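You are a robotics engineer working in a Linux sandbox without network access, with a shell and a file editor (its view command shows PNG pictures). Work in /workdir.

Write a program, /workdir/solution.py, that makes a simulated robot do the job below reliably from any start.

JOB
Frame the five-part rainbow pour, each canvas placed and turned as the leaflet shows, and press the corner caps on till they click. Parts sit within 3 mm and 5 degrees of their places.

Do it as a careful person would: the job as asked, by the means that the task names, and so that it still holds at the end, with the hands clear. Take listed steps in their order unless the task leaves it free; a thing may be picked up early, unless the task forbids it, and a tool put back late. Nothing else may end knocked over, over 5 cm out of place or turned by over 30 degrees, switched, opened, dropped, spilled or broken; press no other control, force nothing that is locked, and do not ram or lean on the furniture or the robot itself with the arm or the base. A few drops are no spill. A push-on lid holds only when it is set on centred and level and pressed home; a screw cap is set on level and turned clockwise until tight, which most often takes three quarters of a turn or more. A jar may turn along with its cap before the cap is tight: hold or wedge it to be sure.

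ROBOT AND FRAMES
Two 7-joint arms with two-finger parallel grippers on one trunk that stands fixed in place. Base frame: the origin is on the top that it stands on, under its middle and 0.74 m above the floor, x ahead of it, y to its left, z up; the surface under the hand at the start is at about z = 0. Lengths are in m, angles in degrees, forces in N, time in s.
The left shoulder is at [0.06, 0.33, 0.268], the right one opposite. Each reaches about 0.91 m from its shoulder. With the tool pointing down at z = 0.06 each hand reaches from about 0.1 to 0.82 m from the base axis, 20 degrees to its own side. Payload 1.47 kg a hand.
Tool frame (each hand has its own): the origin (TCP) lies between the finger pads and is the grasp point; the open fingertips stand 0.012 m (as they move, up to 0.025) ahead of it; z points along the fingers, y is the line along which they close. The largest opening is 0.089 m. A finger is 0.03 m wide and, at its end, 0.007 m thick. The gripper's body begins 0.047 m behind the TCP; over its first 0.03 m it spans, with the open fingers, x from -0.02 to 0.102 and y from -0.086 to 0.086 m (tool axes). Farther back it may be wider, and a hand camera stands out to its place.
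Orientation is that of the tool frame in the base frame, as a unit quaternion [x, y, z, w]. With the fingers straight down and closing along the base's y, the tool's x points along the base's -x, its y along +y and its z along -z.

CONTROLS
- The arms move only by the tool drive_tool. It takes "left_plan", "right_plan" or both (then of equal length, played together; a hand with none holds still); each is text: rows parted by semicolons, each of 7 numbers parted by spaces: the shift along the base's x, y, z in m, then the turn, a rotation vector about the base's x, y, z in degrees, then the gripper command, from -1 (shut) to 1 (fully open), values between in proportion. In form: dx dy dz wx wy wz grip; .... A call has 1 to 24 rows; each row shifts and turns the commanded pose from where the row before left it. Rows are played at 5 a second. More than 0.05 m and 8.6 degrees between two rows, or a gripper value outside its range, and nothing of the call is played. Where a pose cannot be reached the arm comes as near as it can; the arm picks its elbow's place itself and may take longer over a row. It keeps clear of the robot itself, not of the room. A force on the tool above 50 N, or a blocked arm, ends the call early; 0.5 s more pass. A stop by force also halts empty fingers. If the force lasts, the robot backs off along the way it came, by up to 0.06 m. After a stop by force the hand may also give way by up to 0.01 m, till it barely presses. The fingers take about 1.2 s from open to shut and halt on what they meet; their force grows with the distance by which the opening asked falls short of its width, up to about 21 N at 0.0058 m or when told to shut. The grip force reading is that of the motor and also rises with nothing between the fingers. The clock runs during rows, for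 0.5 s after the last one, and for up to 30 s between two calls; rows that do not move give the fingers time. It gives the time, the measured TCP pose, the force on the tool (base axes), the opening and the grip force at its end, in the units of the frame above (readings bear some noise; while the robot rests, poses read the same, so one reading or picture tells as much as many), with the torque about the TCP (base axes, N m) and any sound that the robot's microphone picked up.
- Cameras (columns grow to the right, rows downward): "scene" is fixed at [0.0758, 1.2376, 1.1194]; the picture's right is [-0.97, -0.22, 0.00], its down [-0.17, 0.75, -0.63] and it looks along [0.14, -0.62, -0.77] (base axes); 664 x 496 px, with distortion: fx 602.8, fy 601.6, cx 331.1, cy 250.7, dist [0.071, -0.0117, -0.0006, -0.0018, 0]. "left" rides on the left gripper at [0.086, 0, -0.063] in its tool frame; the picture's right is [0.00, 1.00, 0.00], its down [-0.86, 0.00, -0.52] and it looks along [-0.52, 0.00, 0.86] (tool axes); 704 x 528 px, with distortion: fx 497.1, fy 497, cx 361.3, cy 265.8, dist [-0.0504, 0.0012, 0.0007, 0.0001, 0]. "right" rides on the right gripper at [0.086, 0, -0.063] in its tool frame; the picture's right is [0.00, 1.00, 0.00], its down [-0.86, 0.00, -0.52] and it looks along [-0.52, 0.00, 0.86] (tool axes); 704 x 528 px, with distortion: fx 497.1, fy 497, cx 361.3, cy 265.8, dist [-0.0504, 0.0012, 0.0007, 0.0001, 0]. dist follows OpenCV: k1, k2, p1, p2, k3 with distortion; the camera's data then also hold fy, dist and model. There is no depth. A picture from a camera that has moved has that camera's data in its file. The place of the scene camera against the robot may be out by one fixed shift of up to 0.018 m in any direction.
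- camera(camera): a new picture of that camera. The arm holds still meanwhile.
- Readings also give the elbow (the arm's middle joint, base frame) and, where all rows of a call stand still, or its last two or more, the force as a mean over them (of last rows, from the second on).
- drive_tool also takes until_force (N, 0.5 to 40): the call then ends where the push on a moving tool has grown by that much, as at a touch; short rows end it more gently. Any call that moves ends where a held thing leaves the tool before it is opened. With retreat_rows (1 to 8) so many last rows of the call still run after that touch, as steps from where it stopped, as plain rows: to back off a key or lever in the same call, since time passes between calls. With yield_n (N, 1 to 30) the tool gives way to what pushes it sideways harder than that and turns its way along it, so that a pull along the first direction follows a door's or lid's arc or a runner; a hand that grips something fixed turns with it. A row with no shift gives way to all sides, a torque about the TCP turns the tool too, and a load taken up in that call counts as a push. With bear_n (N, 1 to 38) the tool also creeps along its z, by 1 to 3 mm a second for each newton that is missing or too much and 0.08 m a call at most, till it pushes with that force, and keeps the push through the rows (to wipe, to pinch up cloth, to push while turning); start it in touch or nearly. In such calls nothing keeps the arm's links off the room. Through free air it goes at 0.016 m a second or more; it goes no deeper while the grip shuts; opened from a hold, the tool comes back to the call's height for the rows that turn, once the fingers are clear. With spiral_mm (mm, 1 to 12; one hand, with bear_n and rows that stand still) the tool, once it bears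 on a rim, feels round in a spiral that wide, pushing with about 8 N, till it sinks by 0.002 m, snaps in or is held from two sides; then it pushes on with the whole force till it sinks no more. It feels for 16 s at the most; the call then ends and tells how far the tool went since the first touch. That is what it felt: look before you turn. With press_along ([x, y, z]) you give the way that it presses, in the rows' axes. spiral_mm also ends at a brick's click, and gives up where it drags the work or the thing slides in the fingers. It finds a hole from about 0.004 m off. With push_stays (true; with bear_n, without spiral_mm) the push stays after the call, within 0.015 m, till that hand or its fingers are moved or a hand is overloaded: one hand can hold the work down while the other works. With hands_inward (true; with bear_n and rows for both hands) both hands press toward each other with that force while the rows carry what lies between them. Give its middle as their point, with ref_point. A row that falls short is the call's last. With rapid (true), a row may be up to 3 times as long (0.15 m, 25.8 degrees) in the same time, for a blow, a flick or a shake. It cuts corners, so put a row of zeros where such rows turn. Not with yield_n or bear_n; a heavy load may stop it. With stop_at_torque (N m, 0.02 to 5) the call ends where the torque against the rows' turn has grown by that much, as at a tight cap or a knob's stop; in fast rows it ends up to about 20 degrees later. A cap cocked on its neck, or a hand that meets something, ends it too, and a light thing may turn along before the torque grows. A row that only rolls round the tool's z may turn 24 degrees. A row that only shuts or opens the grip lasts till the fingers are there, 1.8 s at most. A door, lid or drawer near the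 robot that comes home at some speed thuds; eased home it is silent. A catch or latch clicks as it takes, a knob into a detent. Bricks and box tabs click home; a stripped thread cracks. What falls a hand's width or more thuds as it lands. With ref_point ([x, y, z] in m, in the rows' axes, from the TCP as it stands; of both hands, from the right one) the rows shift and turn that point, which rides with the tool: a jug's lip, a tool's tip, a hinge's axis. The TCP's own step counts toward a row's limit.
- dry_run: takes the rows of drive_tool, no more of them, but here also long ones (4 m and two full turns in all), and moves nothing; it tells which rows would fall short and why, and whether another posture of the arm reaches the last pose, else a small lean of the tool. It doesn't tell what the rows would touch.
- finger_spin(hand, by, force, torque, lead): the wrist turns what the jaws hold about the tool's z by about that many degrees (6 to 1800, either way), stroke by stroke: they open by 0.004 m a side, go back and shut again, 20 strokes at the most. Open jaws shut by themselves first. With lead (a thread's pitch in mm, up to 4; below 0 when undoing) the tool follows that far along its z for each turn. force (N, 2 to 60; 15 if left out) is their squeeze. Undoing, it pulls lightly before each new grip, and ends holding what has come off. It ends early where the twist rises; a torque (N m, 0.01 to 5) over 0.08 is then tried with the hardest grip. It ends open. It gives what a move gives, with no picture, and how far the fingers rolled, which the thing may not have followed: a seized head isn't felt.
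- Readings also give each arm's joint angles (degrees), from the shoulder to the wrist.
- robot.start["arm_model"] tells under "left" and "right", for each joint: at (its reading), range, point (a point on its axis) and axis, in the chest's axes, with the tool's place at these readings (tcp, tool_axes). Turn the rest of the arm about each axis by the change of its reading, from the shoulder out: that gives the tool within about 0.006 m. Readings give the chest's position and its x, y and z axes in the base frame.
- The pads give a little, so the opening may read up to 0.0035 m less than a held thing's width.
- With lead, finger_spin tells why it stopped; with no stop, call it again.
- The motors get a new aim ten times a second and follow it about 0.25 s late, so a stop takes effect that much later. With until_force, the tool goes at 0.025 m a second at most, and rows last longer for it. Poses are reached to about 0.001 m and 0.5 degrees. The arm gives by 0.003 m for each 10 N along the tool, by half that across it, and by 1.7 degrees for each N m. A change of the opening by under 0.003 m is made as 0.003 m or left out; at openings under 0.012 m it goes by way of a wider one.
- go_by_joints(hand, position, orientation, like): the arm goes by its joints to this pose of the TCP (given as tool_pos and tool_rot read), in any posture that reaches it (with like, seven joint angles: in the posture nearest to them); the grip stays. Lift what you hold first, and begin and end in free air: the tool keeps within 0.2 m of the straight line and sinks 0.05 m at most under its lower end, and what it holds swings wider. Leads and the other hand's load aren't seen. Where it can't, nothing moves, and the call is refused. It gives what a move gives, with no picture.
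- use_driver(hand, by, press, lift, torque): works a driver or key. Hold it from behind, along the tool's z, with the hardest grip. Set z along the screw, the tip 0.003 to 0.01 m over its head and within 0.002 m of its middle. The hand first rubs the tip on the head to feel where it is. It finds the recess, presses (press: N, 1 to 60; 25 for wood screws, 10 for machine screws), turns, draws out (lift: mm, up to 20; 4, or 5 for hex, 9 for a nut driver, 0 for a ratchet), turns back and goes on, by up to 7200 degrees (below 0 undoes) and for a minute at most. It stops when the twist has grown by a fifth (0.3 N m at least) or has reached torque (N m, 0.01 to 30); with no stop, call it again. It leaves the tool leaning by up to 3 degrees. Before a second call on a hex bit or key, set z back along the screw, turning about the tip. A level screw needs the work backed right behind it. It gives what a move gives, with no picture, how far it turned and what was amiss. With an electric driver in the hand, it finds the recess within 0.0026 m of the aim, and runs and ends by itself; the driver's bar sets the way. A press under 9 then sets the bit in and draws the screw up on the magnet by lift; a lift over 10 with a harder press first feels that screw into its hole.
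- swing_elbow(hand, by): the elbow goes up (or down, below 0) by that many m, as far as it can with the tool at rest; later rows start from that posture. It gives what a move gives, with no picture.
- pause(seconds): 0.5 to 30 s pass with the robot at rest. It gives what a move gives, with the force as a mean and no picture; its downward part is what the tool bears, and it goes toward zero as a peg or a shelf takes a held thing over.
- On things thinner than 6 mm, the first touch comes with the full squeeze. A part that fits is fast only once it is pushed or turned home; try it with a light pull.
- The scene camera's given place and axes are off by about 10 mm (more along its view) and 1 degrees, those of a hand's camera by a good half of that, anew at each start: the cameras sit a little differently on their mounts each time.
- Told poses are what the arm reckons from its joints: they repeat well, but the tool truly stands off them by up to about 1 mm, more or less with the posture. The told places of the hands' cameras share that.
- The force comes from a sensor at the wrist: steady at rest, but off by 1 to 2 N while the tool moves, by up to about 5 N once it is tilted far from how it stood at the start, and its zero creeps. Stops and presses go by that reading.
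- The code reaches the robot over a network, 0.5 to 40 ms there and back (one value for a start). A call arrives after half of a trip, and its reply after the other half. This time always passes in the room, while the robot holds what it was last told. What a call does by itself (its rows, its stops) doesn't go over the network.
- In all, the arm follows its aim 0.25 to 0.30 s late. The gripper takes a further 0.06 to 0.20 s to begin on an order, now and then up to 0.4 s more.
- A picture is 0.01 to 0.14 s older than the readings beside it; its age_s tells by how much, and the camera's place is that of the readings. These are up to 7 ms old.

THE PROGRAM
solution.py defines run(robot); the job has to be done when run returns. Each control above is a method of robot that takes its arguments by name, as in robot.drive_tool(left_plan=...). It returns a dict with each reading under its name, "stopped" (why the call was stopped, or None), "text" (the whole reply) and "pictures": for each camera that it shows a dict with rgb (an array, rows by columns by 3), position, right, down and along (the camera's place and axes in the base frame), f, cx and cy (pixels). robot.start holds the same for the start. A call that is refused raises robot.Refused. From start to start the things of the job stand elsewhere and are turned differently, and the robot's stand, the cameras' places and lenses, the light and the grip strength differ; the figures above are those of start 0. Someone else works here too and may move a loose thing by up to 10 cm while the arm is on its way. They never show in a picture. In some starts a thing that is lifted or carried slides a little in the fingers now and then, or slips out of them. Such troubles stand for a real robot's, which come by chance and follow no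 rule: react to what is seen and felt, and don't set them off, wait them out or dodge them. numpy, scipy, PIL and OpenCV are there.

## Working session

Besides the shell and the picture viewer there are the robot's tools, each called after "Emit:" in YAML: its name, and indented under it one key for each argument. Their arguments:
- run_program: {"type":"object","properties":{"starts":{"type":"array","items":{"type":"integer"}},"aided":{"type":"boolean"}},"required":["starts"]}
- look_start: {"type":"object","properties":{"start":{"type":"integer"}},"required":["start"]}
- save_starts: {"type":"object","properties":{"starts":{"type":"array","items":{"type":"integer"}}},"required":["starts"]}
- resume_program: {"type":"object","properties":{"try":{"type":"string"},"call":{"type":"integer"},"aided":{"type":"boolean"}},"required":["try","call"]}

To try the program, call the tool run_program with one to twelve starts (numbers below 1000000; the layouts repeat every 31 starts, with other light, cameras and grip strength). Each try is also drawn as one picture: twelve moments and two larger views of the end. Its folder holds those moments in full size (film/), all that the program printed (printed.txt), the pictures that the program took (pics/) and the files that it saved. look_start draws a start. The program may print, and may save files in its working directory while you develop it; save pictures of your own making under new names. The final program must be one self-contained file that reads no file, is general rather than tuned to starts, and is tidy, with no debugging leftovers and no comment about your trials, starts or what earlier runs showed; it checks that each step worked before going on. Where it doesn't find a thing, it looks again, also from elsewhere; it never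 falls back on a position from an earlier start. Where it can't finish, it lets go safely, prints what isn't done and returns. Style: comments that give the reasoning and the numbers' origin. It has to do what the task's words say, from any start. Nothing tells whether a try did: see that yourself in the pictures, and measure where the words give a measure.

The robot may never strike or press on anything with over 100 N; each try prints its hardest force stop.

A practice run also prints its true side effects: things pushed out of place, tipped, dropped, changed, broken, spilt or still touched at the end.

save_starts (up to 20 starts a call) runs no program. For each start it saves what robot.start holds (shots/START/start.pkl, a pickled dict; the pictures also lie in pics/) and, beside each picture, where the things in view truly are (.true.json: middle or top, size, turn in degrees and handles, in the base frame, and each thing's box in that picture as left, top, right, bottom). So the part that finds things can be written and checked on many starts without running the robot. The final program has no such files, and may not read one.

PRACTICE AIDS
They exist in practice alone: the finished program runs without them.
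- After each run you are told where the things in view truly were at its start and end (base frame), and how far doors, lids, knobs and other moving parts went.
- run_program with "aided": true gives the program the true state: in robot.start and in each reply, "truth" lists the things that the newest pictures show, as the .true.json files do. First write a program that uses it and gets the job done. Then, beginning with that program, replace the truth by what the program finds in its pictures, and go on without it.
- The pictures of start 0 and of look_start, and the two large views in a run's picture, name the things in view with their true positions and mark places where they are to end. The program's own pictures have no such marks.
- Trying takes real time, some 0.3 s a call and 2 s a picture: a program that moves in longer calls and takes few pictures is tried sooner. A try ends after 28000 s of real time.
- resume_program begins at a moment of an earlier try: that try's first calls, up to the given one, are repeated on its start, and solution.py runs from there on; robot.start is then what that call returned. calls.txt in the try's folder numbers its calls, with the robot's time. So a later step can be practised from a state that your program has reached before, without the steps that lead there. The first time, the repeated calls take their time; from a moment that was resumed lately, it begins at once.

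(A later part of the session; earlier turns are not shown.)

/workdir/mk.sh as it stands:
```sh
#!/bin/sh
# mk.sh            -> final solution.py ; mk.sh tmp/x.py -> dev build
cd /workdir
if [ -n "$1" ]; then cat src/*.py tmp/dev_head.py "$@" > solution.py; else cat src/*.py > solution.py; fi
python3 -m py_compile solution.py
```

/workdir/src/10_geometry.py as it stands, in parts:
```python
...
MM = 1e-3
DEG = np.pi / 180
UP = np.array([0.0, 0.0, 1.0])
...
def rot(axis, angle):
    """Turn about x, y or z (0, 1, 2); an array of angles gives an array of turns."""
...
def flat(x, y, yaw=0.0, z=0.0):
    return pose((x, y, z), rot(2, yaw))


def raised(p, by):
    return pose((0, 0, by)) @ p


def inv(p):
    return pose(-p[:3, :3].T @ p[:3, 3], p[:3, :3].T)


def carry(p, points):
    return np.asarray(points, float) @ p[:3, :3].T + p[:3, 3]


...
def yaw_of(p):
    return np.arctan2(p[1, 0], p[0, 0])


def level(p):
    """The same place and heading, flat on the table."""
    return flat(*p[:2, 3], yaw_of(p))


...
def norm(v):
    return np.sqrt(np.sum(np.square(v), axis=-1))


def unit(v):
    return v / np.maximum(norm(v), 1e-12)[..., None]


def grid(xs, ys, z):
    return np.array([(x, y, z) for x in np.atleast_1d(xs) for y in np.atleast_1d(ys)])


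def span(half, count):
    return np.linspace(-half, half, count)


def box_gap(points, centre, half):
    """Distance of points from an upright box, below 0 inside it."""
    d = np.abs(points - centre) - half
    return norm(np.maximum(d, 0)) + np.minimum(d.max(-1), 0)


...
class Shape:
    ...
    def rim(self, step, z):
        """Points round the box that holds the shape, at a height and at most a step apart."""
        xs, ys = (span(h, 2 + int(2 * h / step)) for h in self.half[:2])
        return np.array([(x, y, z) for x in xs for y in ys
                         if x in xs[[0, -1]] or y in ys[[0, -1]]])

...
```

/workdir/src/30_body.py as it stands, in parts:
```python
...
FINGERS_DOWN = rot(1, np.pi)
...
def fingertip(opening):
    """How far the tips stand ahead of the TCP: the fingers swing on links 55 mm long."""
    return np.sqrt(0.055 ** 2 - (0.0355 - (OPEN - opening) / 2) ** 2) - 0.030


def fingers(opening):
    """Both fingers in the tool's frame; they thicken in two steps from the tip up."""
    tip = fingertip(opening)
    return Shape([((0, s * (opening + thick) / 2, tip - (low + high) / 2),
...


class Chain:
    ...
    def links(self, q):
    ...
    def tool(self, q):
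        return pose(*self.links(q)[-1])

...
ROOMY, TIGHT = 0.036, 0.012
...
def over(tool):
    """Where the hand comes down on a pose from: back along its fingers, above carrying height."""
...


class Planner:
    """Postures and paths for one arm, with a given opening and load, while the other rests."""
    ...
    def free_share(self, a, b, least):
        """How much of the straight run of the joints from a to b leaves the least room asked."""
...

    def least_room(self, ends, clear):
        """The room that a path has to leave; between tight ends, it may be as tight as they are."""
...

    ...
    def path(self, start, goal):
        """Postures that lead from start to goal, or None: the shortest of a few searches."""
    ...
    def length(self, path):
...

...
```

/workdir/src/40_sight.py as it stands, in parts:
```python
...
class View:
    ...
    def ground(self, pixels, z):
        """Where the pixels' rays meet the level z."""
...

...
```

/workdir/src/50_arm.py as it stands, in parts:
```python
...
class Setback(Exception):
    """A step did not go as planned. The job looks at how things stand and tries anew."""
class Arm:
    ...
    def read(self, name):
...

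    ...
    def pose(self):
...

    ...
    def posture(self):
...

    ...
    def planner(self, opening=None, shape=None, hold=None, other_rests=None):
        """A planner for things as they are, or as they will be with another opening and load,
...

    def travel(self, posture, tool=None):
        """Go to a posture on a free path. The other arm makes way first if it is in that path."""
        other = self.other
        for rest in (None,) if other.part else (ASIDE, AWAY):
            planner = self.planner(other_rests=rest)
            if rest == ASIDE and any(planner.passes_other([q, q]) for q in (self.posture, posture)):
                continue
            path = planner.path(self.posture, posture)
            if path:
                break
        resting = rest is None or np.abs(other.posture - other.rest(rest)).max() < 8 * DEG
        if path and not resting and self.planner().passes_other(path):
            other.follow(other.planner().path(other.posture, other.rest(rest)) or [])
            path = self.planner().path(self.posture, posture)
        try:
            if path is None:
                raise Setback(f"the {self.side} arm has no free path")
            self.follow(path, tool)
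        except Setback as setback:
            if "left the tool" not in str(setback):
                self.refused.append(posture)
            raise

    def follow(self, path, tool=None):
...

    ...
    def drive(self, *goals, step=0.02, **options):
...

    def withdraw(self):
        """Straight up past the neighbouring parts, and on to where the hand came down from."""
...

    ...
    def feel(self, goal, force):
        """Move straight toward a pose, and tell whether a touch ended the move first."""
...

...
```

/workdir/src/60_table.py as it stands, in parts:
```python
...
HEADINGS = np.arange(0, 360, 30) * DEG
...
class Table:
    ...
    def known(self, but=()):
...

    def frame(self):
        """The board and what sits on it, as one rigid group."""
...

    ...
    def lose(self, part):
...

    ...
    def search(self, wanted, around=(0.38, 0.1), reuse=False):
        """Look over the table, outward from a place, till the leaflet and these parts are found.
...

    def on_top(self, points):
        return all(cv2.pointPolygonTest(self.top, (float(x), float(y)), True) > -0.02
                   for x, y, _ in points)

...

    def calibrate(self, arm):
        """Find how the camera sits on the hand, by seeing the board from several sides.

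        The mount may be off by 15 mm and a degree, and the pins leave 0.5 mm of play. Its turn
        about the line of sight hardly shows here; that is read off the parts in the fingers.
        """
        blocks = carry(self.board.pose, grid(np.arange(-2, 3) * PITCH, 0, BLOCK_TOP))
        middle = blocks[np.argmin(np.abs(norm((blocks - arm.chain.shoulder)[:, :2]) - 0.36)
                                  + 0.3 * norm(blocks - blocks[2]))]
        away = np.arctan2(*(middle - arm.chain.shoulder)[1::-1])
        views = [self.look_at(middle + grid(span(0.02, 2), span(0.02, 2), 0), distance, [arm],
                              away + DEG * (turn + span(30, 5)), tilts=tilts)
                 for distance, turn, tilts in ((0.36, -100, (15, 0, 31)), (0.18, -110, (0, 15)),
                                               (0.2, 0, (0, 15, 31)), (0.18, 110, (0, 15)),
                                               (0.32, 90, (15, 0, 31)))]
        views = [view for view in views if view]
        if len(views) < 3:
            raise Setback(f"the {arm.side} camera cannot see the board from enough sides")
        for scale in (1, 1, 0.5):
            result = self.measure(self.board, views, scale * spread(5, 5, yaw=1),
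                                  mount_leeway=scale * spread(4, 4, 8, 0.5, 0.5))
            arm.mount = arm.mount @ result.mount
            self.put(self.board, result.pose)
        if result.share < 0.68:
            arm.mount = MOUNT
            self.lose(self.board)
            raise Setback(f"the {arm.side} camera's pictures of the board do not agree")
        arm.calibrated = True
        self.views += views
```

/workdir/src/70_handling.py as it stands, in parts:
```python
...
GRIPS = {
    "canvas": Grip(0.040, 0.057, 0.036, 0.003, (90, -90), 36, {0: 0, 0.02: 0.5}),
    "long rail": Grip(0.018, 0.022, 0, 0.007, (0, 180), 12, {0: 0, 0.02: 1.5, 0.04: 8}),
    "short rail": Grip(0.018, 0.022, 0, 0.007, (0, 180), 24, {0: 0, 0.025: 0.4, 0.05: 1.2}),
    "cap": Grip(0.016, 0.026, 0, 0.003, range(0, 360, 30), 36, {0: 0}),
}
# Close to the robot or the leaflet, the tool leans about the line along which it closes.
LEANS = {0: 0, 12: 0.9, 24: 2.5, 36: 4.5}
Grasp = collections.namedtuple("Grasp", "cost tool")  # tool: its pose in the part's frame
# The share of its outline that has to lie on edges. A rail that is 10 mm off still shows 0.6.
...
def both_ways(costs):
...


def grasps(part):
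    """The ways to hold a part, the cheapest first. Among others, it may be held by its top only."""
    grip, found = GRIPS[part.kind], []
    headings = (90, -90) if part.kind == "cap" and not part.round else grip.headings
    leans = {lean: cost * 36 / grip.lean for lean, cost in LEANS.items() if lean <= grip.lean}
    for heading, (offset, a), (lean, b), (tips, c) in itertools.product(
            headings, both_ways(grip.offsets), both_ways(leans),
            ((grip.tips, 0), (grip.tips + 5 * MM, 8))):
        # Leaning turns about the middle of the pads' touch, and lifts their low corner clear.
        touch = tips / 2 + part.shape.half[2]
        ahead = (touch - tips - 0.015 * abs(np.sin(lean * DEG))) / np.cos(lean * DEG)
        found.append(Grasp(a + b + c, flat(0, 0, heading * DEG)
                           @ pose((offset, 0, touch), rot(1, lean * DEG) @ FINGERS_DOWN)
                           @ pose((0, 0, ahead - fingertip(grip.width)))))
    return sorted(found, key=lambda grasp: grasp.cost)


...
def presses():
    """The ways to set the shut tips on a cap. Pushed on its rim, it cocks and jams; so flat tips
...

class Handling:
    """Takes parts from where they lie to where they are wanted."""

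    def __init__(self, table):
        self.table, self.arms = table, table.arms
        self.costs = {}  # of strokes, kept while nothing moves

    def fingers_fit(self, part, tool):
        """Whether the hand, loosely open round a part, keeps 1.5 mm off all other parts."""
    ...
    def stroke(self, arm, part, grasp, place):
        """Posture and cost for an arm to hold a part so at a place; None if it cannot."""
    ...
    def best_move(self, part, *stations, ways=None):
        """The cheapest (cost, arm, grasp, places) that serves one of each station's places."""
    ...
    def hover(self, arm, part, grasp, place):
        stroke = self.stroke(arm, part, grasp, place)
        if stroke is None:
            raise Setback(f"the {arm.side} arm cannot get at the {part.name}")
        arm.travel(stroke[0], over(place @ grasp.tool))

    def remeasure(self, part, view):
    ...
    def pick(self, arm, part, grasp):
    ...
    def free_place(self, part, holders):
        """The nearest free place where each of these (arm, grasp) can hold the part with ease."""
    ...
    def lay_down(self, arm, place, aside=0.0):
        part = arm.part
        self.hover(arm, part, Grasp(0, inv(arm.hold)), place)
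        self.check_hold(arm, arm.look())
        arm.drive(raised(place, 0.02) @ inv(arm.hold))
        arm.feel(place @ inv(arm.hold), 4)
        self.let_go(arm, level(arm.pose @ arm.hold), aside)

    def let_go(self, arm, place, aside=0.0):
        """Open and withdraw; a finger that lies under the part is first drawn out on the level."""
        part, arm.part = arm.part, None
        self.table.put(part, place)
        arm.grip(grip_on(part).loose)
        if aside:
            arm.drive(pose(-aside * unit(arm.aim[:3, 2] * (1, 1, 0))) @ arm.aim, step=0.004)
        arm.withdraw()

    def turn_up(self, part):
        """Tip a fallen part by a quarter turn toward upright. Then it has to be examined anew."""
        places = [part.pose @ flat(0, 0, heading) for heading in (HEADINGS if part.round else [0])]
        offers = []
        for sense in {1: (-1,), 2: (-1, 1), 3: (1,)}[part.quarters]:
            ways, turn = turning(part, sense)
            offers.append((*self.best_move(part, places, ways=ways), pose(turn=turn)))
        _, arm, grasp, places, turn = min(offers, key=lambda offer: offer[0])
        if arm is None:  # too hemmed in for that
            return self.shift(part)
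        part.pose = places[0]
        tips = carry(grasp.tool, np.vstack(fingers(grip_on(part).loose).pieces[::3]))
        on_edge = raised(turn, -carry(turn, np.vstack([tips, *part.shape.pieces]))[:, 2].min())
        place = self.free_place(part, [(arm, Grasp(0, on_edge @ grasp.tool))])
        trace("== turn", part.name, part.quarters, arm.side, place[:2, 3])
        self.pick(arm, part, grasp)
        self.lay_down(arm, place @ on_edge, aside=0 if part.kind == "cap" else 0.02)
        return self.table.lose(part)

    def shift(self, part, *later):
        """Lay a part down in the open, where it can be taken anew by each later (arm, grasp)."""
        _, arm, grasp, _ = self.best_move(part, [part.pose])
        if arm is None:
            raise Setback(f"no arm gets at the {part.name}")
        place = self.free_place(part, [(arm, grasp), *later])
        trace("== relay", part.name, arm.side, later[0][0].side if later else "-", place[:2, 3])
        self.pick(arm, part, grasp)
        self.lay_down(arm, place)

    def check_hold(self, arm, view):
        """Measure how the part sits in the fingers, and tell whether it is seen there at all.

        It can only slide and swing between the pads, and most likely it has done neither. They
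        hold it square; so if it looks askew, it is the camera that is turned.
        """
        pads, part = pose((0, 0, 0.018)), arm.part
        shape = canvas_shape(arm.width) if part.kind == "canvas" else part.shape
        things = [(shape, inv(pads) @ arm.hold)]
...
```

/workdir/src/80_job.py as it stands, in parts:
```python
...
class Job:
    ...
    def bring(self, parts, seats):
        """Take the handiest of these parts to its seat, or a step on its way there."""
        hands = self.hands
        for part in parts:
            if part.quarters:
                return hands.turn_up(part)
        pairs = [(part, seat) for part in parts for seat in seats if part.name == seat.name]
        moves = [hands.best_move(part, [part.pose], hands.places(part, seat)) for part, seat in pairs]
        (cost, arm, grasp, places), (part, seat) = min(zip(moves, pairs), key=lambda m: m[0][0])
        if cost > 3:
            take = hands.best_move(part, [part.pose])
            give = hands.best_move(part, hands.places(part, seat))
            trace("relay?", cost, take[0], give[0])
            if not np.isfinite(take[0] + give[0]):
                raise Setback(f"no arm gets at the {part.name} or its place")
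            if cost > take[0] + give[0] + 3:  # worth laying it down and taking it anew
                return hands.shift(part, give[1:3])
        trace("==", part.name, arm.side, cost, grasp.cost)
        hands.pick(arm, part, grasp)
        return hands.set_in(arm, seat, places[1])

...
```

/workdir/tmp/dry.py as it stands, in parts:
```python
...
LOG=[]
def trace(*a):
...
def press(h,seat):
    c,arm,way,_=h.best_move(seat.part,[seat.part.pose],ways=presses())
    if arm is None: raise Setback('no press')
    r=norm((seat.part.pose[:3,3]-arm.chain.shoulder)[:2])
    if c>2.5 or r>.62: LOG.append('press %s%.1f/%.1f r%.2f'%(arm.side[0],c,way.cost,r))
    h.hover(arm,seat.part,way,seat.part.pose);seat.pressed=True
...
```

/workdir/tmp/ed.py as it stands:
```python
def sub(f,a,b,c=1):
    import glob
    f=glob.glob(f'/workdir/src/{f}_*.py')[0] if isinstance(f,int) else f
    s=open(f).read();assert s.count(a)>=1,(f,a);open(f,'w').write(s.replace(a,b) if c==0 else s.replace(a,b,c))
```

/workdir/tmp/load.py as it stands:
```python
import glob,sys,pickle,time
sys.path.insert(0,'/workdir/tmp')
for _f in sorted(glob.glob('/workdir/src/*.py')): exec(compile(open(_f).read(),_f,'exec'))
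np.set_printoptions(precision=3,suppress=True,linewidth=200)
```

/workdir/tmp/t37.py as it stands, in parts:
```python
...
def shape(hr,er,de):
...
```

View /workdir/tmp/a.png

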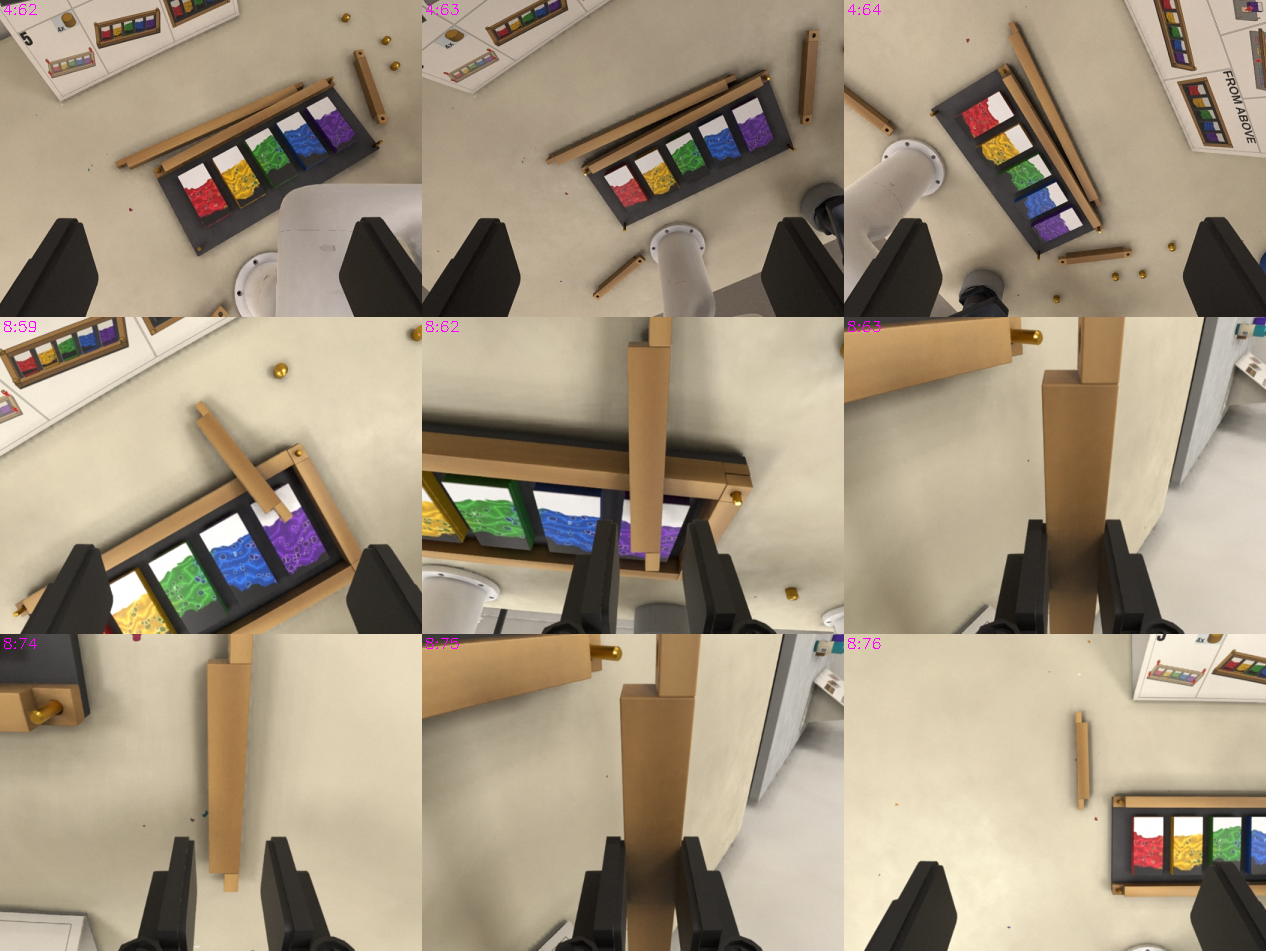

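```bash
cd /workdir
sed -n 95,303p src/30_body.py
```

```text
        upper, fore, line = norm(UPPER_ARM), norm(FOREARM), unit(span)
        straight = np.arctan2(UPPER_ARM[0], UPPER_ARM[2]) - np.arctan2(FOREARM[0], FOREARM[2])
        found = []
        with np.errstate(invalid="ignore", divide="ignore"):  # out of reach gives nan
            q4 = straight + np.arccos((norm(span) ** 2 - upper ** 2 - fore ** 2) / (2 * upper * fore))
            bent = UPPER_ARM + rot(1, q4) @ FOREARM
            lead = np.arctan2(bent[:, 0], bent[:, 2])
            along = np.sum(hand[:, :, 1] * line, 1)
            across = hand[:, :, 1] - along[:, None] * line
            cos = (-along / np.tan(q4 - lead) / norm(across))[:, None]
            for s, t in CORNERS:
                e = cos * unit(across) + s * np.sqrt(1 - cos ** 2) * np.cross(line, unit(across))
                arm = np.stack([e, np.cross(line, e), line], 2) @ rot(1, -lead)
                rest = np.swapaxes(arm @ rot(1, q4), 1, 2) @ hand
                found.append(np.stack([
                    np.arctan2(t * arm[:, 1, 2], t * arm[:, 0, 2]), t * np.arccos(arm[:, 2, 2]),
                    np.arctan2(t * arm[:, 2, 1], -t * arm[:, 2, 0]), q4,
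                    np.arctan2(-rest[:, 0, 1], rest[:, 1, 1]),
                    np.arctan2(-rest[:, 2, 0], rest[:, 2, 2]), q7], 1))
            q = np.concatenate(found)
            q = q[((q > RANGES[:, 0]) & (q < RANGES[:, 1])).all(1)]
        return q[np.argsort(strain(q))]


def strain(q):
    """How awkward a posture is: 0 for an arm in one upright plane, far from its joints' ends."""
    room = np.minimum(q - RANGES[:, 0], RANGES[:, 1] - q)
    return (q[..., 2] ** 2 + 0.4 * q[..., 4] ** 2 + 0.03 * q[..., 0] ** 2
            + 4 * np.sum(np.maximum(0.3 - room, 0) ** 2, -1))


class Room:
    """What the arms have to keep off."""

    def __init__(self):
        self.leaflet = None  # its pose: x along its face, y to its back
        # Walls are not looked for. The arms keep over what is known to be open: the room round
        # their own bases, and round whatever has been seen to stand on the table.
        self.open = np.zeros((0, 2))
        self.widen(BASES, 0.40)

    def widen(self, places, radius=0.15):
        ring = radius * rot(2, np.arange(12) * 30 * DEG)[:, :2, 0]
        known = np.vstack([self.open] + [place[:2] + ring for place in places])
        self.open = cv2.convexHull(np.round(known, 2).astype(np.float32))[:, 0].astype(float)

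    def set_leaflet(self, place):
        if place is not None:
            self.leaflet = place
            self.widen(carry(place, LEAFLET_CORNERS[::3]))

    def gaps(self, points, unknown=True):
        """Distance of points from the robot's fixed parts and from the leaflet.

        While the leaflet is unknown, it counts as standing anywhere ahead of the bases.
        """
        p = points[..., None, :]
        aside = norm(p[..., :2] - POSTS[:, :2]) - POSTS[:, 2]
        above = np.maximum(POSTS[:, 3] - p[..., 2], p[..., 2] - POSTS[:, 4])
        gap = np.where((aside > 0) & (above > 0), np.hypot(aside, above),
                       np.maximum(aside, above)).min(-1)
        if self.leaflet is None:
            near = 0.28 - points[..., 0]
            return np.minimum(gap, np.maximum(points[..., 2] - LEAFLET[2], near)) if unknown else gap
        x, y, z = np.moveaxis(carry(inv(self.leaflet), points), -1, 0)
        face = z * np.sin(LEAFLET_LEAN) - (y + LEAFLET[1]) * np.cos(LEAFLET_LEAN)
        sides = np.stack([np.abs(x) - LEAFLET[0], np.maximum(face, z - LEAFLET[2])], -1)
        return np.minimum(gap, norm(np.maximum(sides, 0)) + np.minimum(sides.max(-1), 0))

    def beyond(self, points):
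        """How far points stand out of the room that is known to be open."""
        out = unit(np.roll(self.open, -1, 0) - self.open)[:, ::-1] * (1, -1)
        return (points[..., :2] @ out.T - np.sum(self.open * out, 1)).max(-1)


# Room between the arm and all else. go_by_joints wants about as much as ROOMY round the robot's
# own parts; rows get by with less.
ROOMY, TIGHT = 0.036, 0.012
APART = 0.03  # between the two arms, the robot's guard wants this much more
CARRY_HEIGHT = 0.056  # the tips and their load pass 10 mm over the finished frame
RISE = 0.065


def over(tool):
    """Where the hand comes down on a pose from: back along its fingers, above carrying height."""
    return tool @ pose((0, 0, RISE / min(tool[2, 2], -0.2)))


class Planner:
    """Postures and paths for one arm, with a given opening and load, while the other rests."""

    def __init__(self, chain, room, other_balls, opening, load=(), refused=()):
        self.chain, self.room, self.other, self.opening = chain, room, other_balls, opening
        self.refused = refused
        tips = [(0.015 * i, j * (opening / 2 + 0.007), fingertip(opening)) for i, j in CORNERS]
        self.load = np.vstack([tips, np.reshape(load, (-1, 3))])
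        self.radii = np.append(RADII, np.zeros(len(self.load)))

    def slacks(self, q, floor, clear):
        """The room to spare in each posture, by kind; below 0, something is too close.

        The kinds: mast and leaflet, its own shoulder, the other arm, walls, the far side behind
        the mast, the links over the table, and the tips and their load over a given floor.
        """
        balls, radii = self.chain.balls(q, self.opening, self.load), self.radii
        moving, size = balls[:, 3:], radii[3:]  # the first link only turns on its column
        own = norm(balls[:, NEAR_HAND, None] - balls[:, None, NEAR_SHOULDER])
        squares = (np.sum(moving ** 2, 2)[..., None] + np.sum(self.other ** 2, 1)
                   - 2 * moving @ self.other.T)
        return np.stack([
            (self.room.gaps(moving[:, 2:]) - size[2:]).min(1) - clear,
            (own - radii[NEAR_HAND, None] - radii[NEAR_SHOULDER]).min((1, 2)) - clear,
            (np.sqrt(np.abs(squares)) - size[:, None] - RADII).min((1, 2)) - clear - APART,
            -(self.room.beyond(moving) + size).max(1),
            np.maximum(moving[..., 0] + 0.02, moving[..., 1] * self.chain.outward - 0.05).min(1),
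            (moving[..., 2] - size)[:, :len(RADII) - 7].min(1) - min(floor + 0.024, CARRY_HEIGHT),
            balls[:, len(RADII):, 2].min(1) - floor], 1)

    def slack(self, q, floor, clear=TIGHT):
        return self.slacks(q, floor, clear).min(1)

    def posture(self, tool, floor=CARRY_HEIGHT, clear=TIGHT, near=None):
        """The easiest free posture for a pose, or the one next to a given posture; else None."""
        q = self.chain.postures(tool)
        for refused in self.refused:
            q = q[np.abs(q - refused).max(1) > 12 * DEG]
        if near is not None:
            far = np.abs(q - near).max(1)
            q = q[np.argsort(far)][:min(3, np.sum(far < 35 * DEG))]
        for batch in np.split(q, (6, 40)):
            if len(batch):
                free = batch[self.slack(batch, floor, clear) > 0]
                if len(free):
                    return free[np.argmin(self.cost(free))]
        return None

    def cost(self, q):
        return strain(q) - 90 * np.minimum(self.slacks(q, 0, ROOMY)[:, :3].min(1), 0)

    def stroke(self, tool):
        """Posture over a pose and cost for coming down on it from there, or None."""
        bare = Planner(self.chain, self.room, self.other, self.opening, (), self.refused)
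        low = bare.posture(tool, floor=-4 * MM)  # down there, the load is in a place of its own
        high = None if low is None else self.posture(over(tool), near=low)
        if high is None:
            return None
        return high, self.cost(np.array([low, high])).max()

    def free_share(self, a, b, least):
        """How much of the straight run of the joints from a to b leaves the least room asked."""
        steps = 1 + int(np.abs(b - a).max() / (2.5 * DEG))
        free = (self.slacks(np.linspace(a, b, steps + 1), CARRY_HEIGHT, 0) > least).all(1)
        return 1 if free.all() else max(np.argmin(free) - 1, 0) / steps

    def least_room(self, ends, clear):
        """The room that a path has to leave; between tight ends, it may be as tight as they are."""
        slacks = self.slacks(np.array(ends), CARRY_HEIGHT, 0).min(0)
        return np.minimum(slacks, clear * (np.arange(len(slacks)) < 3)) - 2 * MM

    def passes_other(self, path):
        """Whether a path comes close to the other arm."""
        q = np.vstack([np.linspace(a, b, 50) for a, b in zip(path, path[1:])])
        return self.slacks(q, 0, ROOMY)[:, 2].min() < 0

    def path(self, start, goal):
        """Postures that lead from start to goal, or None: the shortest of a few searches."""
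        draw, found = np.random.default_rng(0), []
        for clear, tries in ((ROOMY, 150), (ROOMY, 150), (ROOMY, 150), (ROOMY, 600), (TIGHT, 2500)):
            least = self.least_room([start, goal], clear)
            if self.free_share(start, goal, least) == 1:
                return [start, goal]
            nodes = None if found and tries > 150 else self.join(start, goal, least, tries, draw)
            if nodes:
                kept = [0]
                while kept[-1] < len(nodes) - 1:  # from each posture on to the farthest in sight
                    kept.append(next(k for k in range(len(nodes) - 1, kept[-1], -1) if k == kept[-1] + 1
                                     or self.free_share(nodes[kept[-1]], nodes[k], least) == 1))
                found.append([nodes[k] for k in kept])
        return min(found, key=self.length, default=None)

    def length(self, path):
        places = self.chain.links(np.array(path))[-1][0]
        return np.sum(0.2 + norm(np.diff(path, axis=0)) + 3 * norm(np.diff(places, axis=0)))

    def join(self, start, goal, least, tries, draw):
        """Grow a tree of free moves from each end till the two meet. They grow first toward
        postures above and outward of the ends, then toward ever more scattered ones."""
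        hints = [start, goal]
        for (out, up), q in itertools.product(((0, .05), (.08, .05), (0, .16), (.16, .16)), hints[:2]):
            tool = self.chain.tool(q)
            outward = unit((tool[:3, 3] - self.chain.shoulder) * (1, 1, 0))
            others = self.chain.postures(pose(out * outward + up * UP) @ tool)
            hints.append(min(others, key=lambda other, q=q: norm(other - q), default=q))
        hints, trees = np.array(hints), ([[start]], [[goal]])  # a tree is a list of its branches
        for k in range(2, tries):
            a, b = hints[draw.integers(len(hints), size=2)]
            aim = a + draw.random() * (b - a) + draw.normal(size=7) * draw.random() * min(k / 100, 1.5)
            aim = hints[k] if k < len(hints) else np.clip(aim, *RANGES.T)
            for tree in (trees[k % 2], trees[1 - k % 2]):
                branch = tree[np.argmin(norm(np.array([branch[-1] for branch in tree]) - aim))]
                share = self.free_share(branch[-1], aim, least)
                if share == 0:
                    break
                aim = aim if share == 1 else branch[-1] + 0.7 * share * (aim - branch[-1])
                tree.append(branch + [aim])
            else:
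                if share == 1:
                    return trees[0][-1] + trees[1][-1][-2::-1]
        return None
```

```bash
cd /workdir
cat > tmp/p.py <<'E'
exec(open('tmp/ed.py').read())
s=open('src/70_handling.py').read()
a=s.index('def grasps(part):');b=s.index('class Handling:')
s=s[:a]+'''def on_corner(lean, opening):
    """A leaning tool's pose, from the low corner of its tips; without a lean, from their middle."""
    return (pose(turn=rot(1, lean * DEG) @ FINGERS_DOWN)
            @ pose((0.015 * np.sign(lean), 0, -fingertip(opening))))


def grasps(part):
    """The ways to hold a part, the cheapest first. Among others, it may be held by its top only."""
    grip, found = GRIPS[part.kind], []
    headings = range(0, 360, 90) if part.kind == "cap" and not part.round else grip.headings
    leans = {lean: cost * 36 / min(grip.lean, 36) for lean, cost in LEANS.items() if lean <= grip.lean}
    for heading, (offset, a), (lean, b), (shallow, c) in itertools.product(
            headings, both_ways(grip.offsets), both_ways(leans), SHALLOW.items()):
        if not (part.kind == "cap" and offset and lean):
            corner = np.sign(lean) * 0.015 * (1 - abs(lean) / 45)  # from the middle of their touch
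            found.append(Grasp(a + b + c, flat(0, 0, heading * DEG, grip.tips + shallow)
                               @ flat(offset + corner, 0) @ on_corner(lean, grip.width)))
    return sorted(found, key=lambda grasp: grasp.cost)


def grip_on(part):
    grip = GRIPS[part.kind]
    return grip._replace(loose=0.025) if part.quarters else grip


def turning(part, sense):
    """Grasps for turning a tipped part about its x, and the pose to let it go in: on its edge, past
    its tipping point at 42 to 48 degrees, and turned as far as the fingers stay over the table.

    A rail is held by its top. A cap is held with one corner of the tips, which start out leaning
    the other way.
    """
    upright = on_corner(0, GRIPS[part.kind].width)
    if part.kind == "cap":
        turn, lean = 62 * DEG, pose(part.shape.centre, rot(0, -sense * 45 * DEG))
        ways = [Grasp(0, lean @ flat(0, -sense * 0.01, heading * DEG, -4.5 * MM) @ upright)
                for heading in (90, -90)]
    else:
        turn = 52 * DEG
        ways = [Grasp(cost, flat(offset, 0, heading * DEG, 0.012) @ upright) for heading in (0, 180)
                for offset, cost in both_ways({0: 0, 0.02: 3})]
    return ways, pose(part.shape.half[1] * np.sin(turn) * UP, rot(0, sense * turn))


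def presses(part):
    """The ways to set the shut tips on a part. Pushed on its rim, a cap cocks and jams; so flat
    tips cover its whole top, and leaning ones bear on its middle with their low edge."""
    ways = [(0.3 * abs(shift) / 0.005, 0, shift) for shift in span(0.005, 3)]
    ways += [(3 + cost, lean, 0) for lean, cost in both_ways(LEANS) if 0 < abs(lean) < 45]
    return sorted((Grasp(cost, flat(0, 0, heading, 2 * part.shape.half[2]) @ flat(shift, 0)
                         @ on_corner(lean, 0))
                   for cost, lean, shift in ways for heading in HEADINGS), key=lambda way: way.cost)


'''+s[b:]
open('src/70_handling.py','w').write(s)
sub(70,'range(0, 360, 30), 36, {0: 0}),','range(0, 360, 30), 45, {0: 0, 0.01: 3}),')
sub(70,'''# Close to the robot or the leaflet, the tool leans about the line along which it closes.
LEANS = {0: 0, 12: 0.9, 24: 2.5, 36: 4.5}
''','''# Close to the robot or the leaflet, or to get into a gap, the tool leans about the line along which
# it closes. Close to other parts, its tips stay higher. Both cost something.
LEANS = {0: 0, 12: 0.9, 24: 2.5, 36: 4.5, 45: 7}
SHALLOW = {0: 0, 5 * MM: 8, 8 * MM: 16}
''')
sub(70,'''        arm.feel(place @ inv(arm.hold), 4)
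''','''        arm.feel(raised(place, -1.5 * MM) @ inv(arm.hold), 3)
''')
sub(70,'''        """Open and withdraw; a finger that lies under the part is first drawn out on the level."""''','''        """Open and withdraw. From a part on its edge, the fingers go off the way its top falls."""''')
sub(70,'''            arm.drive(pose(-aside * unit(arm.aim[:3, 2] * (1, 1, 0))) @ arm.aim, step=0.004)''','''            way = 0.3 * UP - unit(arm.aim[:3, 2] * (1, 1, 0))
            arm.drive(pose(aside * way) @ arm.aim, step=0.003)''')
sub(70,'''            ways, turn = turning(part, sense)
            offers.append((*self.best_move(part, places, ways=ways), pose(turn=turn)))
        _, arm, grasp, places, turn = min(offers, key=lambda offer: offer[0])
''','''            ways, on_edge = turning(part, sense)
            offers.append((*self.best_move(part, places, ways=ways), on_edge))
        _, arm, grasp, places, on_edge = min(offers, key=lambda offer: offer[0])
''')
sub(70,'''        tips = carry(grasp.tool, np.vstack(fingers(grip_on(part).loose).pieces[::3]))
        on_edge = raised(turn, -carry(turn, np.vstack([tips, *part.shape.pieces]))[:, 2].min())
''','')
sub(70,'''            raise Setback(f"no arm gets at the {part.name}")
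        place = self.free_place(part, [(arm, grasp), *later])''','''            return self.drag(part)
        place = self.free_place(part, [(arm, grasp), *later])''')
sub(70,'''        self.pick(arm, part, grasp)
        self.lay_down(arm, place)
''','''        self.pick(arm, part, grasp)
        return self.lay_down(arm, place)

    def drag(self, part):
        """Draw a part that no grasp gets at away from its neighbours, the shut tips on its top."""
        for shift in self.table.ways_out(part):
            _, arm, way, _ = self.best_move(part, [part.pose], [pose(shift) @ part.pose],
                                            ways=presses(part))
            if arm:
                break
        else:
            raise Setback(f"no arm gets at the {part.name}")
        trace("== drag", part.name, arm.side, shift / MM, way.cost)
        arm.grip(0)
        self.hover(arm, part, way, part.pose)
        goal = part.pose @ way.tool
        self.table.lose(part)
        arm.drive(raised(goal, 0.012))
        if arm.feel(raised(goal, -4 * MM), 3):
            arm.drive(pose(shift) @ arm.aim, step=0.004, bear_n=5, press_along=[0, 0, -1])
        arm.withdraw()
''')
sub(80,'ways=presses())','ways=presses(cap))')
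sub(80,'''            if not np.isfinite(take[0] + give[0]):
                raise Setback(f"no arm gets at the {part.name} or its place")
            if cost > take[0] + give[0] + 3:  # worth laying it down and taking it anew
''','''            if give[1] is None:
                raise Setback(f"no arm gets at the place of the {part.name}")
            if cost > min(take[0], 5) + give[0] + 3:  # worth laying it down and taking it anew
''')
sub(60,'''    def calibrate(self, arm):''','''    def ways_out(self, part):
        """Shifts that free a hemmed-in part and run it into nothing, the most freeing first."""
        points = np.vstack([carry(p.pose, p.shape.skin) for p in self.known([part])])
        points, offers = points[points[:, 2] > part.pose[2, 3] + 5 * MM], []
        for shift in 0.035 * rot(2, HEADINGS + yaw_of(part.pose))[:, :, 0]:
            places = [pose(share * shift) @ part.pose for share in np.linspace(0, 1, 8)]
            rims = [carry(place, part.shape.rim(0.015, 0.01)) for place in places]
            gaps = [min(box_gap(carry(inv(place), points)[:, :2], 0, part.shape.half[:2]).min(),
                        self.room.gaps(rim).min() / 3) for place, rim in zip(places, rims)]
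            if min(gaps) > min(gaps[0], 0) - MM and self.on_top(rims[-1]):
                offers.append((gaps[-1] - gaps[0], shift))
        return [shift for gain, shift in sorted(offers, key=lambda o: -o[0]) if gain > 3 * MM]

    def calibrate(self, arm):''')
E
python3 tmp/p.py; sed -n 1,50p src/30_body.py | grep -n -A14 "def fingertip"; cat tmp/dry.py; grep advance runs/034_start4/log.txt | tail -20 | head -3
python3 - <<'E'
import glob,re,numpy as np
for f in sorted(glob.glob('/workdir/runs/0*/moves.txt')):
    if int(f.split('/')[3][:3])<28: continue
    L=open(f).read().split('\n')[:-1];R=[(float(l.split()[1]),np.array(eval(re.search(r'\[.*?\]',l)[0])),float(re.search(r' w (\S+)',l)[1]),float(re.search(r' g (\S+)',l)[1])) for l in L]
    for i,l in enumerate(L):
        if 'left the tool' in l and R[i-1][3]>5:
            k=i-1
            while R[k-1][3]>5 and R[k-1][2]>.005:k-=1
            print(f.split('/')[3],'w',R[k][2],'after %.1f s, path %.2f, z %.2f'%(R[i][0]-R[k][0],sum(np.linalg.norm(R[m+1][1]-R[m][1]) for m in range(k,i)),R[i][1][2]))
E
```

```text
41:def fingertip(opening):
42-    """How far the tips stand ahead of the TCP: the fingers swing on links 55 mm long."""
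43-    return np.sqrt(0.055 ** 2 - (0.0355 - (OPEN - opening) / 2) ** 2) - 0.030
44-
45-
46-def fingers(opening):
47-    """Both fingers in the tool's frame; they thicken in two steps from the tip up."""
48-    tip = fingertip(opening)
49-    return Shape([((0, s * (opening + thick) / 2, tip - (low + high) / 2),
50-                   (0.015, thick / 2, (high - low) / 2), 0) for s in (-1, 1)
import sys,glob,re;sys.path.insert(0,'/workdir/tmp')
exec(open('/workdir/tmp/load.py').read())
from lay import layout
import time,pickle
def tname(t): return t['name'].replace(' mini','').replace('frame ','').replace('corner ','').replace('backboard','board').replace('masking ','')
LOG=[]
def trace(*a):
    if a[0]=='==' and a[3]>3.5: LOG.append('%s %s%.1f'%(a[1][:5],a[2][0],a[3]))
    if a[0]=='== slide': LOG.append('SLIDE %s %d,%d'%(a[1][0],*a[2][:2]))
    if a[0]=='==' and a[1][:4]=='long' and a[4]>0: LOG.append('longoff%.1f'%a[4])
    if a[0]=='== relay': LOG.append('RELAY %s %s>%s'%(a[1][:5],a[2][0],a[3][0]))
class Fake:
    class Refused(Exception): pass
    def __init__(s,st): s.start=st;s.n=0
    def go_by_joints(s,hand,position,orientation,like):
        s.n+=1
        if abs(like[4])>100 and position[2]<.14 and LOG[-1:]!=['flip']: LOG.append('flip')
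        return {hand+'_tool_pos':position,hand+'_tool_rot':orientation,hand+'_joint angles':like,'stopped':None}
def pick(h,arm,part,grasp):
    arm.readings[arm.side+'_grip_width']=arm.opening=GRIPS[part.kind].loose;h.hover(arm,part,grasp,part.pose);arm.part,arm.hold=part,inv(grasp.tool);h.table.lose(part)
def lay(h,arm,place):
    p=arm.part;h.hover(arm,p,Grasp(0,inv(arm.hold)),place);arm.part=None;h.table.put(p,place);return p
def set_in(h,arm,seat,place):
    p=lay(h,arm,place);seat.part=p;h.table.seated[p]=inv(h.table.board.pose)@place
def press(h,seat):
    c,arm,way,_=h.best_move(seat.part,[seat.part.pose],ways=presses())
    if arm is None: raise Setback('no press')
    r=norm((seat.part.pose[:3,3]-arm.chain.shoulder)[:2])
    if c>2.5 or r>.62: LOG.append('press %s%.1f/%.1f r%.2f'%(arm.side[0],c,way.cost,r))
    h.hover(arm,seat.part,way,seat.part.pose);seat.pressed=True
def insp(h,seats):
    for s in seats: s.checked=True
Assembly.inspect=insp
Assembly.check_board=lambda h,v:None;Arm.look=lambda a:None;Arm.grip=lambda a,w:None;Arm.withdraw=lambda a:None
def co(h,arm,p,g): arm.aim=p.pose@g.tool
Assembly.close_on=co
def dr(a,g,**k): a.readings[a.side+'_tool_pos']=g[:3,3]
Arm.drive=dr
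Assembly.pick=pick;Assembly.lay_down=lay;Assembly.set_in=set_in;Assembly.press=press
def fh(j,arm):
    if arm.part: arm.part.pose=arm.part.last_seen;arm.part=None
Job.free_hand=fh
for s in map(int,sys.argv[1:]) if sys.argv[1:] else range(31):
    st=pickle.load(open(f'/workdir/shots/{s}/start.pkl','rb'));j=Job(Fake(st));j.surveyed=True;T=j.table;LOG.clear();t0=time.process_time();L=flat(.70,.34,-88*DEG);worst=0
    for t in layout(s):
        P=flat(*t['centre'][:2],t['yaw']*DEG);n=tname(t)
        if n=='leaflet': L=P
        else: T.put([p for p in [T.board,T.tape]+T.parts if p.name==n and p.pose is None][0],P)
    j.room.set_leaflet(L)
    if abs(wrap(yaw_of(inv(L)@T.board.pose)))>np.pi/2: T.put(T.board,T.board.pose@flat(0,0,np.pi))
    for k,p in enumerate([p for p in T.parts if p.pose is None]): T.put(p,flat(.4,-.35-.1*k))
    n=0
    while j.open_seats() and n<4:
        t1=time.process_time()
        try: j.advance()
        except Setback as e: LOG.append('SETBACK '+str(e));n+=1
        worst=max(worst,time.process_time()-t1)
    print(s,'cpu%.0f/%.0f'%(time.process_time()-t0,worst),', '.join(LOG),flush=True)
   v58 advance call 205 t 298.00
   v60 advance call 215 t 314.60
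   v64 advance call 224 t 327.90
028_start8 w 0.0179 after 1.4 s, path 0.06, z 0.09
032_start11 w 0.018 after 5.6 s, path 0.19, z 0.13
032_start15 w 0.0181 after 3.1 s, path 0.10, z 0.13
032_start20 w 0.0181 after 3.9 s, path 0.12, z 0.13
033_start0 w 0.042 after 3.8 s, path 0.21, z 0.14
033_start0 w 0.018 after 1.3 s, path 0.07, z 0.10
033_start0 w 0.0156 after 6.6 s, path 0.60, z 0.12
034_start4 w 0.0181 after 1.6 s, path 0.07, z 0.10
034_start7 w 0.0408 after 2.9 s, path 0.10, z 0.10
034_start8 w 0.0179 after 2.9 s, path 0.20, z 0.12
```

```bash
cd /workdir; cat > tmp/p.py <<'E'
exec(open('tmp/ed.py').read())
sub(30,'''    def join(self, start, goal, least, tries, draw):''','''    def skirt(self, path, shunned):
        """The path, or a detour by two places beside it that leads less over shunned ground."""
        def burden(way):
            q = np.vstack([np.linspace(a, b, 12) for a, b in zip(way, way[1:])])
            places = self.chain.links(q)[-1][0]
            return self.length(way) + 30 * norm(np.diff(places, axis=0)) @ shunned(places[1:])

        start, goal, stations = path[0], path[-1], []
        for q in (0.75 * start + 0.25 * goal, 0.25 * start + 0.75 * goal):
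            beside = [self.posture(pose(shift) @ self.chain.tool(q), clear=ROOMY, near=q)
                      for shift in grid(span(0.12, 5), span(0.12, 5), 0.005)]
            stations.append([other for other in beside if other is not None])
        least = self.least_room([start, goal], ROOMY)
        ways = sorted([path] + [[start, *two, goal] for two in itertools.product(*stations)], key=burden)
        return next(way for way in ways if way is path
                    or all(self.free_share(a, b, least) == 1 for a, b in zip(way, way[1:])))

    def join(self, start, goal, least, tries, draw):''')
sub(50,'def travel(self, posture, tool=None):','def travel(self, posture, tool=None, shunned=None):')
sub(50,'''            self.follow(path, tool)
        except''','''            self.follow(self.planner().skirt(path, shunned) if shunned else path, tool)
        except''')
sub(70,'''        arm.travel(stroke[0], over(place @ grasp.tool))
''','''        small = arm.part and part.kind == "cap"  # on the frame, it could roll into a gap
        arm.travel(stroke[0], over(place @ grasp.tool), self.table.over_board if small else None)
''')
sub(60,'''    def on_top(self, points):''','''    def over_board(self, points):
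        board = self.board
        place = board.last_seen if board.pose is None else board.pose
        return box_gap(carry(inv(place), points)[:, :2], 0, board.shape.half[:2]) < 0.005

    def on_top(self, points):''')
sub('tmp/dry.py','ways=presses())','ways=presses(seat.part))')
s=open('tmp/dry.py').read()
s=s.replace("def fh(j,arm):","""_sk=Planner.skirt
def sk(p,path,sh):
    w=_sk(p,path,sh);o=[]
    for way in (path,w):
        P=p.chain.links(np.vstack([np.linspace(a,b,40) for a,b in zip(way,way[1:])]))[-1][0];d=norm(np.diff(P,axis=0));o+=[100*d@sh(P[1:]),100*d.sum()]
    LOG.append('[%d/%d>%d/%d z%d]'%(*o,100*P[:,2].max()));return w
Planner.skirt=sk
def fh(j,arm):""")
open('tmp/dry.py','w').write(s)
E
python3 tmp/p.py; ./mk.sh tmp/e_job.py; (python3 tmp/dry.py $(seq 0 15) > tmp/d1.txt 2>&1 &  python3 tmp/dry.py $(seq 16 30) > tmp/d2.txt 2>&1; wait); cat tmp/d1.txt tmp/d2.txt | sed 's/flip, //g' | cut -c1-230
```

```text
0 cpu8/2 [1/7>1/7 z12], [2/54>2/57 z12], [3/59>2/55 z13], [21/82>4/92 z14]
1 cpu15/3 short l5.6, [2/54>1/54 z13], [1/25>1/25 z12], [17/42>1/43 z12], [16/74>0/77 z17], press l3.3/0.0 r0.20, flip
2 cpu16/5 [1/17>1/17 z12], [4/16>1/21 z12], [2/59>2/54 z12], [31/62>5/52 z15], press l3.6/0.3 r0.20
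3 cpu16/3 [2/42>2/42 z12], [1/22>1/22 z12], [2/18>2/18 z12], [17/53>1/68 z14], press l3.3/0.0 r0.20, flip
4 cpu23/4 long  l3.6, RELAY short r>l, SLIDE r 20,0, [1/18>1/18 z12], [2/59>1/61 z13], [2/25>2/25 z13], [45/67>2/82 z14], press l3.2/0.0 r0.16, flip
5 cpu16/5 short r3.8, [14/51>2/59 z13], [1/22>1/22 z12], [2/16>2/16 z12], [22/67>7/81 z19], press l3.3/0.0 r0.18, flip
6 cpu16/4 yello l4.1, long  l3.6, [2/26>2/26 z12], [3/41>1/39 z12], [2/66>2/64 z13], [13/93>1/94 z21], press l3.2/0.0 r0.16, flip
7 cpu19/6 [2/50>1/53 z12], [16/22>3/34 z12], [20/77>0/90 z12], [2/13>2/13 z12]
8 cpu16/3 yello l4.1, [1/22>1/22 z12], [14/67>1/74 z13], [3/25>1/28 z13], [27/72>4/87 z15], press l3.3/0.0 r0.18, flip
9 cpu17/4 [1/19>1/19 z12], [3/22>1/23 z12], [16/53>2/58 z14], [32/46>4/44 z15], press l3.3/0.0 r0.18, flip
10 cpu16/4 SLIDE l 20,-9, long  l3.7, [1/22>1/22 z12], [1/25>1/25 z13], [8/74>4/76 z13], [45/76>3/93 z14], press l3.2/0.0 r0.16, flip
11 cpu30/8 long  r5.1, longoff2.7, SLIDE l 30,30, [3/74>2/67 z12], [2/19>2/19 z12], [1/48>1/48 z13], cap l5.3, [43/52>0/90 z12], press l3.2/0.0 r0.16, flip
12 cpu12/3 [1/15>1/15 z12], [21/72>21/72 z12], [3/56>2/60 z14], [3/6>3/6 z12]
13 cpu14/4 short l3.6, [5/48>1/51 z12], [2/27>2/27 z12], [1/17>1/17 z12], [42/52>3/52 z13], press l3.3/0.3 r0.20
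14 cpu20/5 short l5.0, [2/49>1/51 z13], [1/13>1/13 z12], [2/26>1/29 z13], [39/47>5/47 z13], press l3.3/0.0 r0.19, flip
15 cpu31/5 yello l4.0, SLIDE r 0,-19, long  r5.3, longoff1.5, SLIDE r 40,30, [2/29>2/29 z12], [2/49>2/49 z13], [2/31>2/31 z13], [24/72>1/84 z14], press l3.2/0.0 r0.16, flip
16 cpu22/5 yello l4.0, long  l3.5, [2/39>1/39 z12], [2/31>2/31 z13], [3/42>3/42 z14], [11/83>0/85 z13], press l3.2/0.0 r0.15, flip
17 cpu11/2 yello r3.9, [4/19>1/25 z12], [1/16>1/16 z12], [2/78>2/59 z15], [19/68>3/82 z22]
18 cpu22/5 yello l4.0, long  r5.4, longoff1.5, SLIDE r 20,0, [2/33>2/33 z12], [0/15>0/15 z12], [0/27>0/27 z12], [44/72>1/89 z13], press l3.3/0.0 r0.16, flip
19 cpu17/4 [1/13>1/13 z12], [16/36>1/38 z14], [2/44>1/44 z15], [20/87>18/89 z12], press l3.3/0.0 r0.18, flip
20 cpu36/6 yello l3.5, red c l3.5, green r6.6, SLIDE l 10,-49, SLIDE r 30,0, long  l4.1, short l3.9, [1/9>1/9 z12], [3/14>3/14 z12], [3/50>1/52 z13], [13/73>0/75 z16], press l3.2/0.0 r0.15, flip
21 cpu12/3 [16/49>4/54 z13], [16/23>2/28 z12], [3/26>1/28 z13], [44/67>6/85 z15], press l3.3/0.0 r0.19, flip
22 cpu19/4 [1/31>1/31 z12], [3/29>1/30 z12], [13/65>2/57 z14], [43/61>5/56 z13], press l2.6/0.3 r0.21
23 cpu16/4 red c l3.8, [2/33>2/33 z12], [2/53>1/53 z14], [2/24>2/24 z13], [45/64>5/88 z17], press l3.3/0.0 r0.16, flip
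24 cpu35/5 RELAY yello l>l, long  r6.1, longoff2.7, short l4.2, SLIDE r 130,-69, [2/39>1/39 z12], [4/29>1/30 z12], [28/61>17/59 z13], press l3.4/0.0 r0.16, cap l3.7, [2/48>2/48 z18]
25 cpu24/6 longoff1.5, short l4.3, SLIDE r 20,10, [1/19>1/19 z12], [3/33>3/33 z12], [1/47>1/47 z14], [14/91>0/100 z18], press l3.2/0.0 r0.15, flip
26 cpu18/4 long  l3.9, [2/45>1/44 z12], [7/33>2/33 z12], [2/69>2/62 z15], RELAY cap r>l, [0/50>0/50 z9], [33/54>4/71 z14], press l3.2/0.0 r0.18, flip
27 cpu16/4 long  l5.1, [2/42>1/42 z12], [3/36>1/36 z12], [2/53>1/53 z14], [1/104>1/90 z24], press l3.2/0.0 r0.16, flip
28 cpu16/4 [1/13>1/13 z12], [2/64>1/66 z13], [45/60>2/82 z13], [3/21>3/21 z13]
29 cpu16/3 [1/23>1/23 z12], [3/55>2/55 z12], [2/30>2/30 z12], [40/49>15/72 z12]
30 cpu22/6 green l6.2, SLIDE l 10,-19, long  l3.6, [18/46>1/60 z12], [2/28>2/28 z12], [1/24>1/24 z13], [18/73>3/83 z14], press l3.3/0.0 r0.19, flip
```

Emit:
resume_program:
  try: "034_start4"
  call: 224
  aided: true

```text
start 4: the program ran to its end; ended at 851 s after 348 calls; force stops 0; side effects: none; picture: runs/035_start4/film.png
truly, at the start (base frame, m): frame backboard middle [0.252, 0.212, 0.02], turned -91.0 degrees; red mini canvas middle [0.203, -0.16, 0.008], turned -179.0 degrees; yellow mini canvas middle [0.494, 0.565, 0.008], turned 39.0 degrees; green mini canvas middle [0.451, -0.02, 0.008], turned -11.0 degrees; purple mini canvas middle [0.341, 0.514, 0.008], turned 70.0 degrees; long frame rail middle [0.383, 0.261, 0.01], turned -96.0 degrees; long frame rail middle [0.453, 0.259, 0.01], turned -85.0 degrees; short frame rail middle [0.28, -0.048, 0.01], turned -22.0 degrees; corner cap middle [0.352, -0.163, 0.008], turned -118.0 degrees; corner cap middle [0.444,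 -0.122, 0.008], turned -37.0 degrees; corner cap middle [0.132, -0.127, 0.008], turned -113.0 degrees; corner cap middle [0.293, -0.136, 0.008], turned -129.0 degrees; frame leaflet middle [0.66, 0.293, 0.133], turned -89.0 degrees
truly, at the end (base frame, m): frame backboard middle [0.255, 0.223, 0.02], turned -93.0 degrees; red mini canvas middle [0.264, 0.359, 0.019], turned -94.0 degrees; yellow mini canvas middle [0.259, 0.291, 0.019], turned -94.0 degrees; green mini canvas middle [0.256, 0.223, 0.019], turned -93.0 degrees; blue mini canvas middle [0.251, 0.156, 0.019], turned -93.0 degrees; purple mini canvas middle [0.246, 0.088, 0.019], turned -94.0 degrees; long frame rail middle [0.179, 0.228, 0.021], turned 87.0 degrees; short frame rail middle [0.266, 0.408, 0.021], turned -3.0 degrees; long frame rail middle [0.33, 0.219, 0.021], turned 86.0 degrees; short frame rail middle [0.243, 0.038, 0.021], turned -3.0 degrees; corner cap middle [0.169, 0.042, 0.039], turned -165.0 degrees; corner cap middle [0.319, 0.033, 0.039], turned 35.0 degrees; corner cap middle [0.191, 0.413, 0.039], turned -52.0 degrees; corner cap middle [0.341, 0.404, 0.039], turned 86.0 degrees
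resumed from /workdir/runs/034_start4/states.pkl
Setback: the board is no longer where it was
The frame is finished. cpu 48
```

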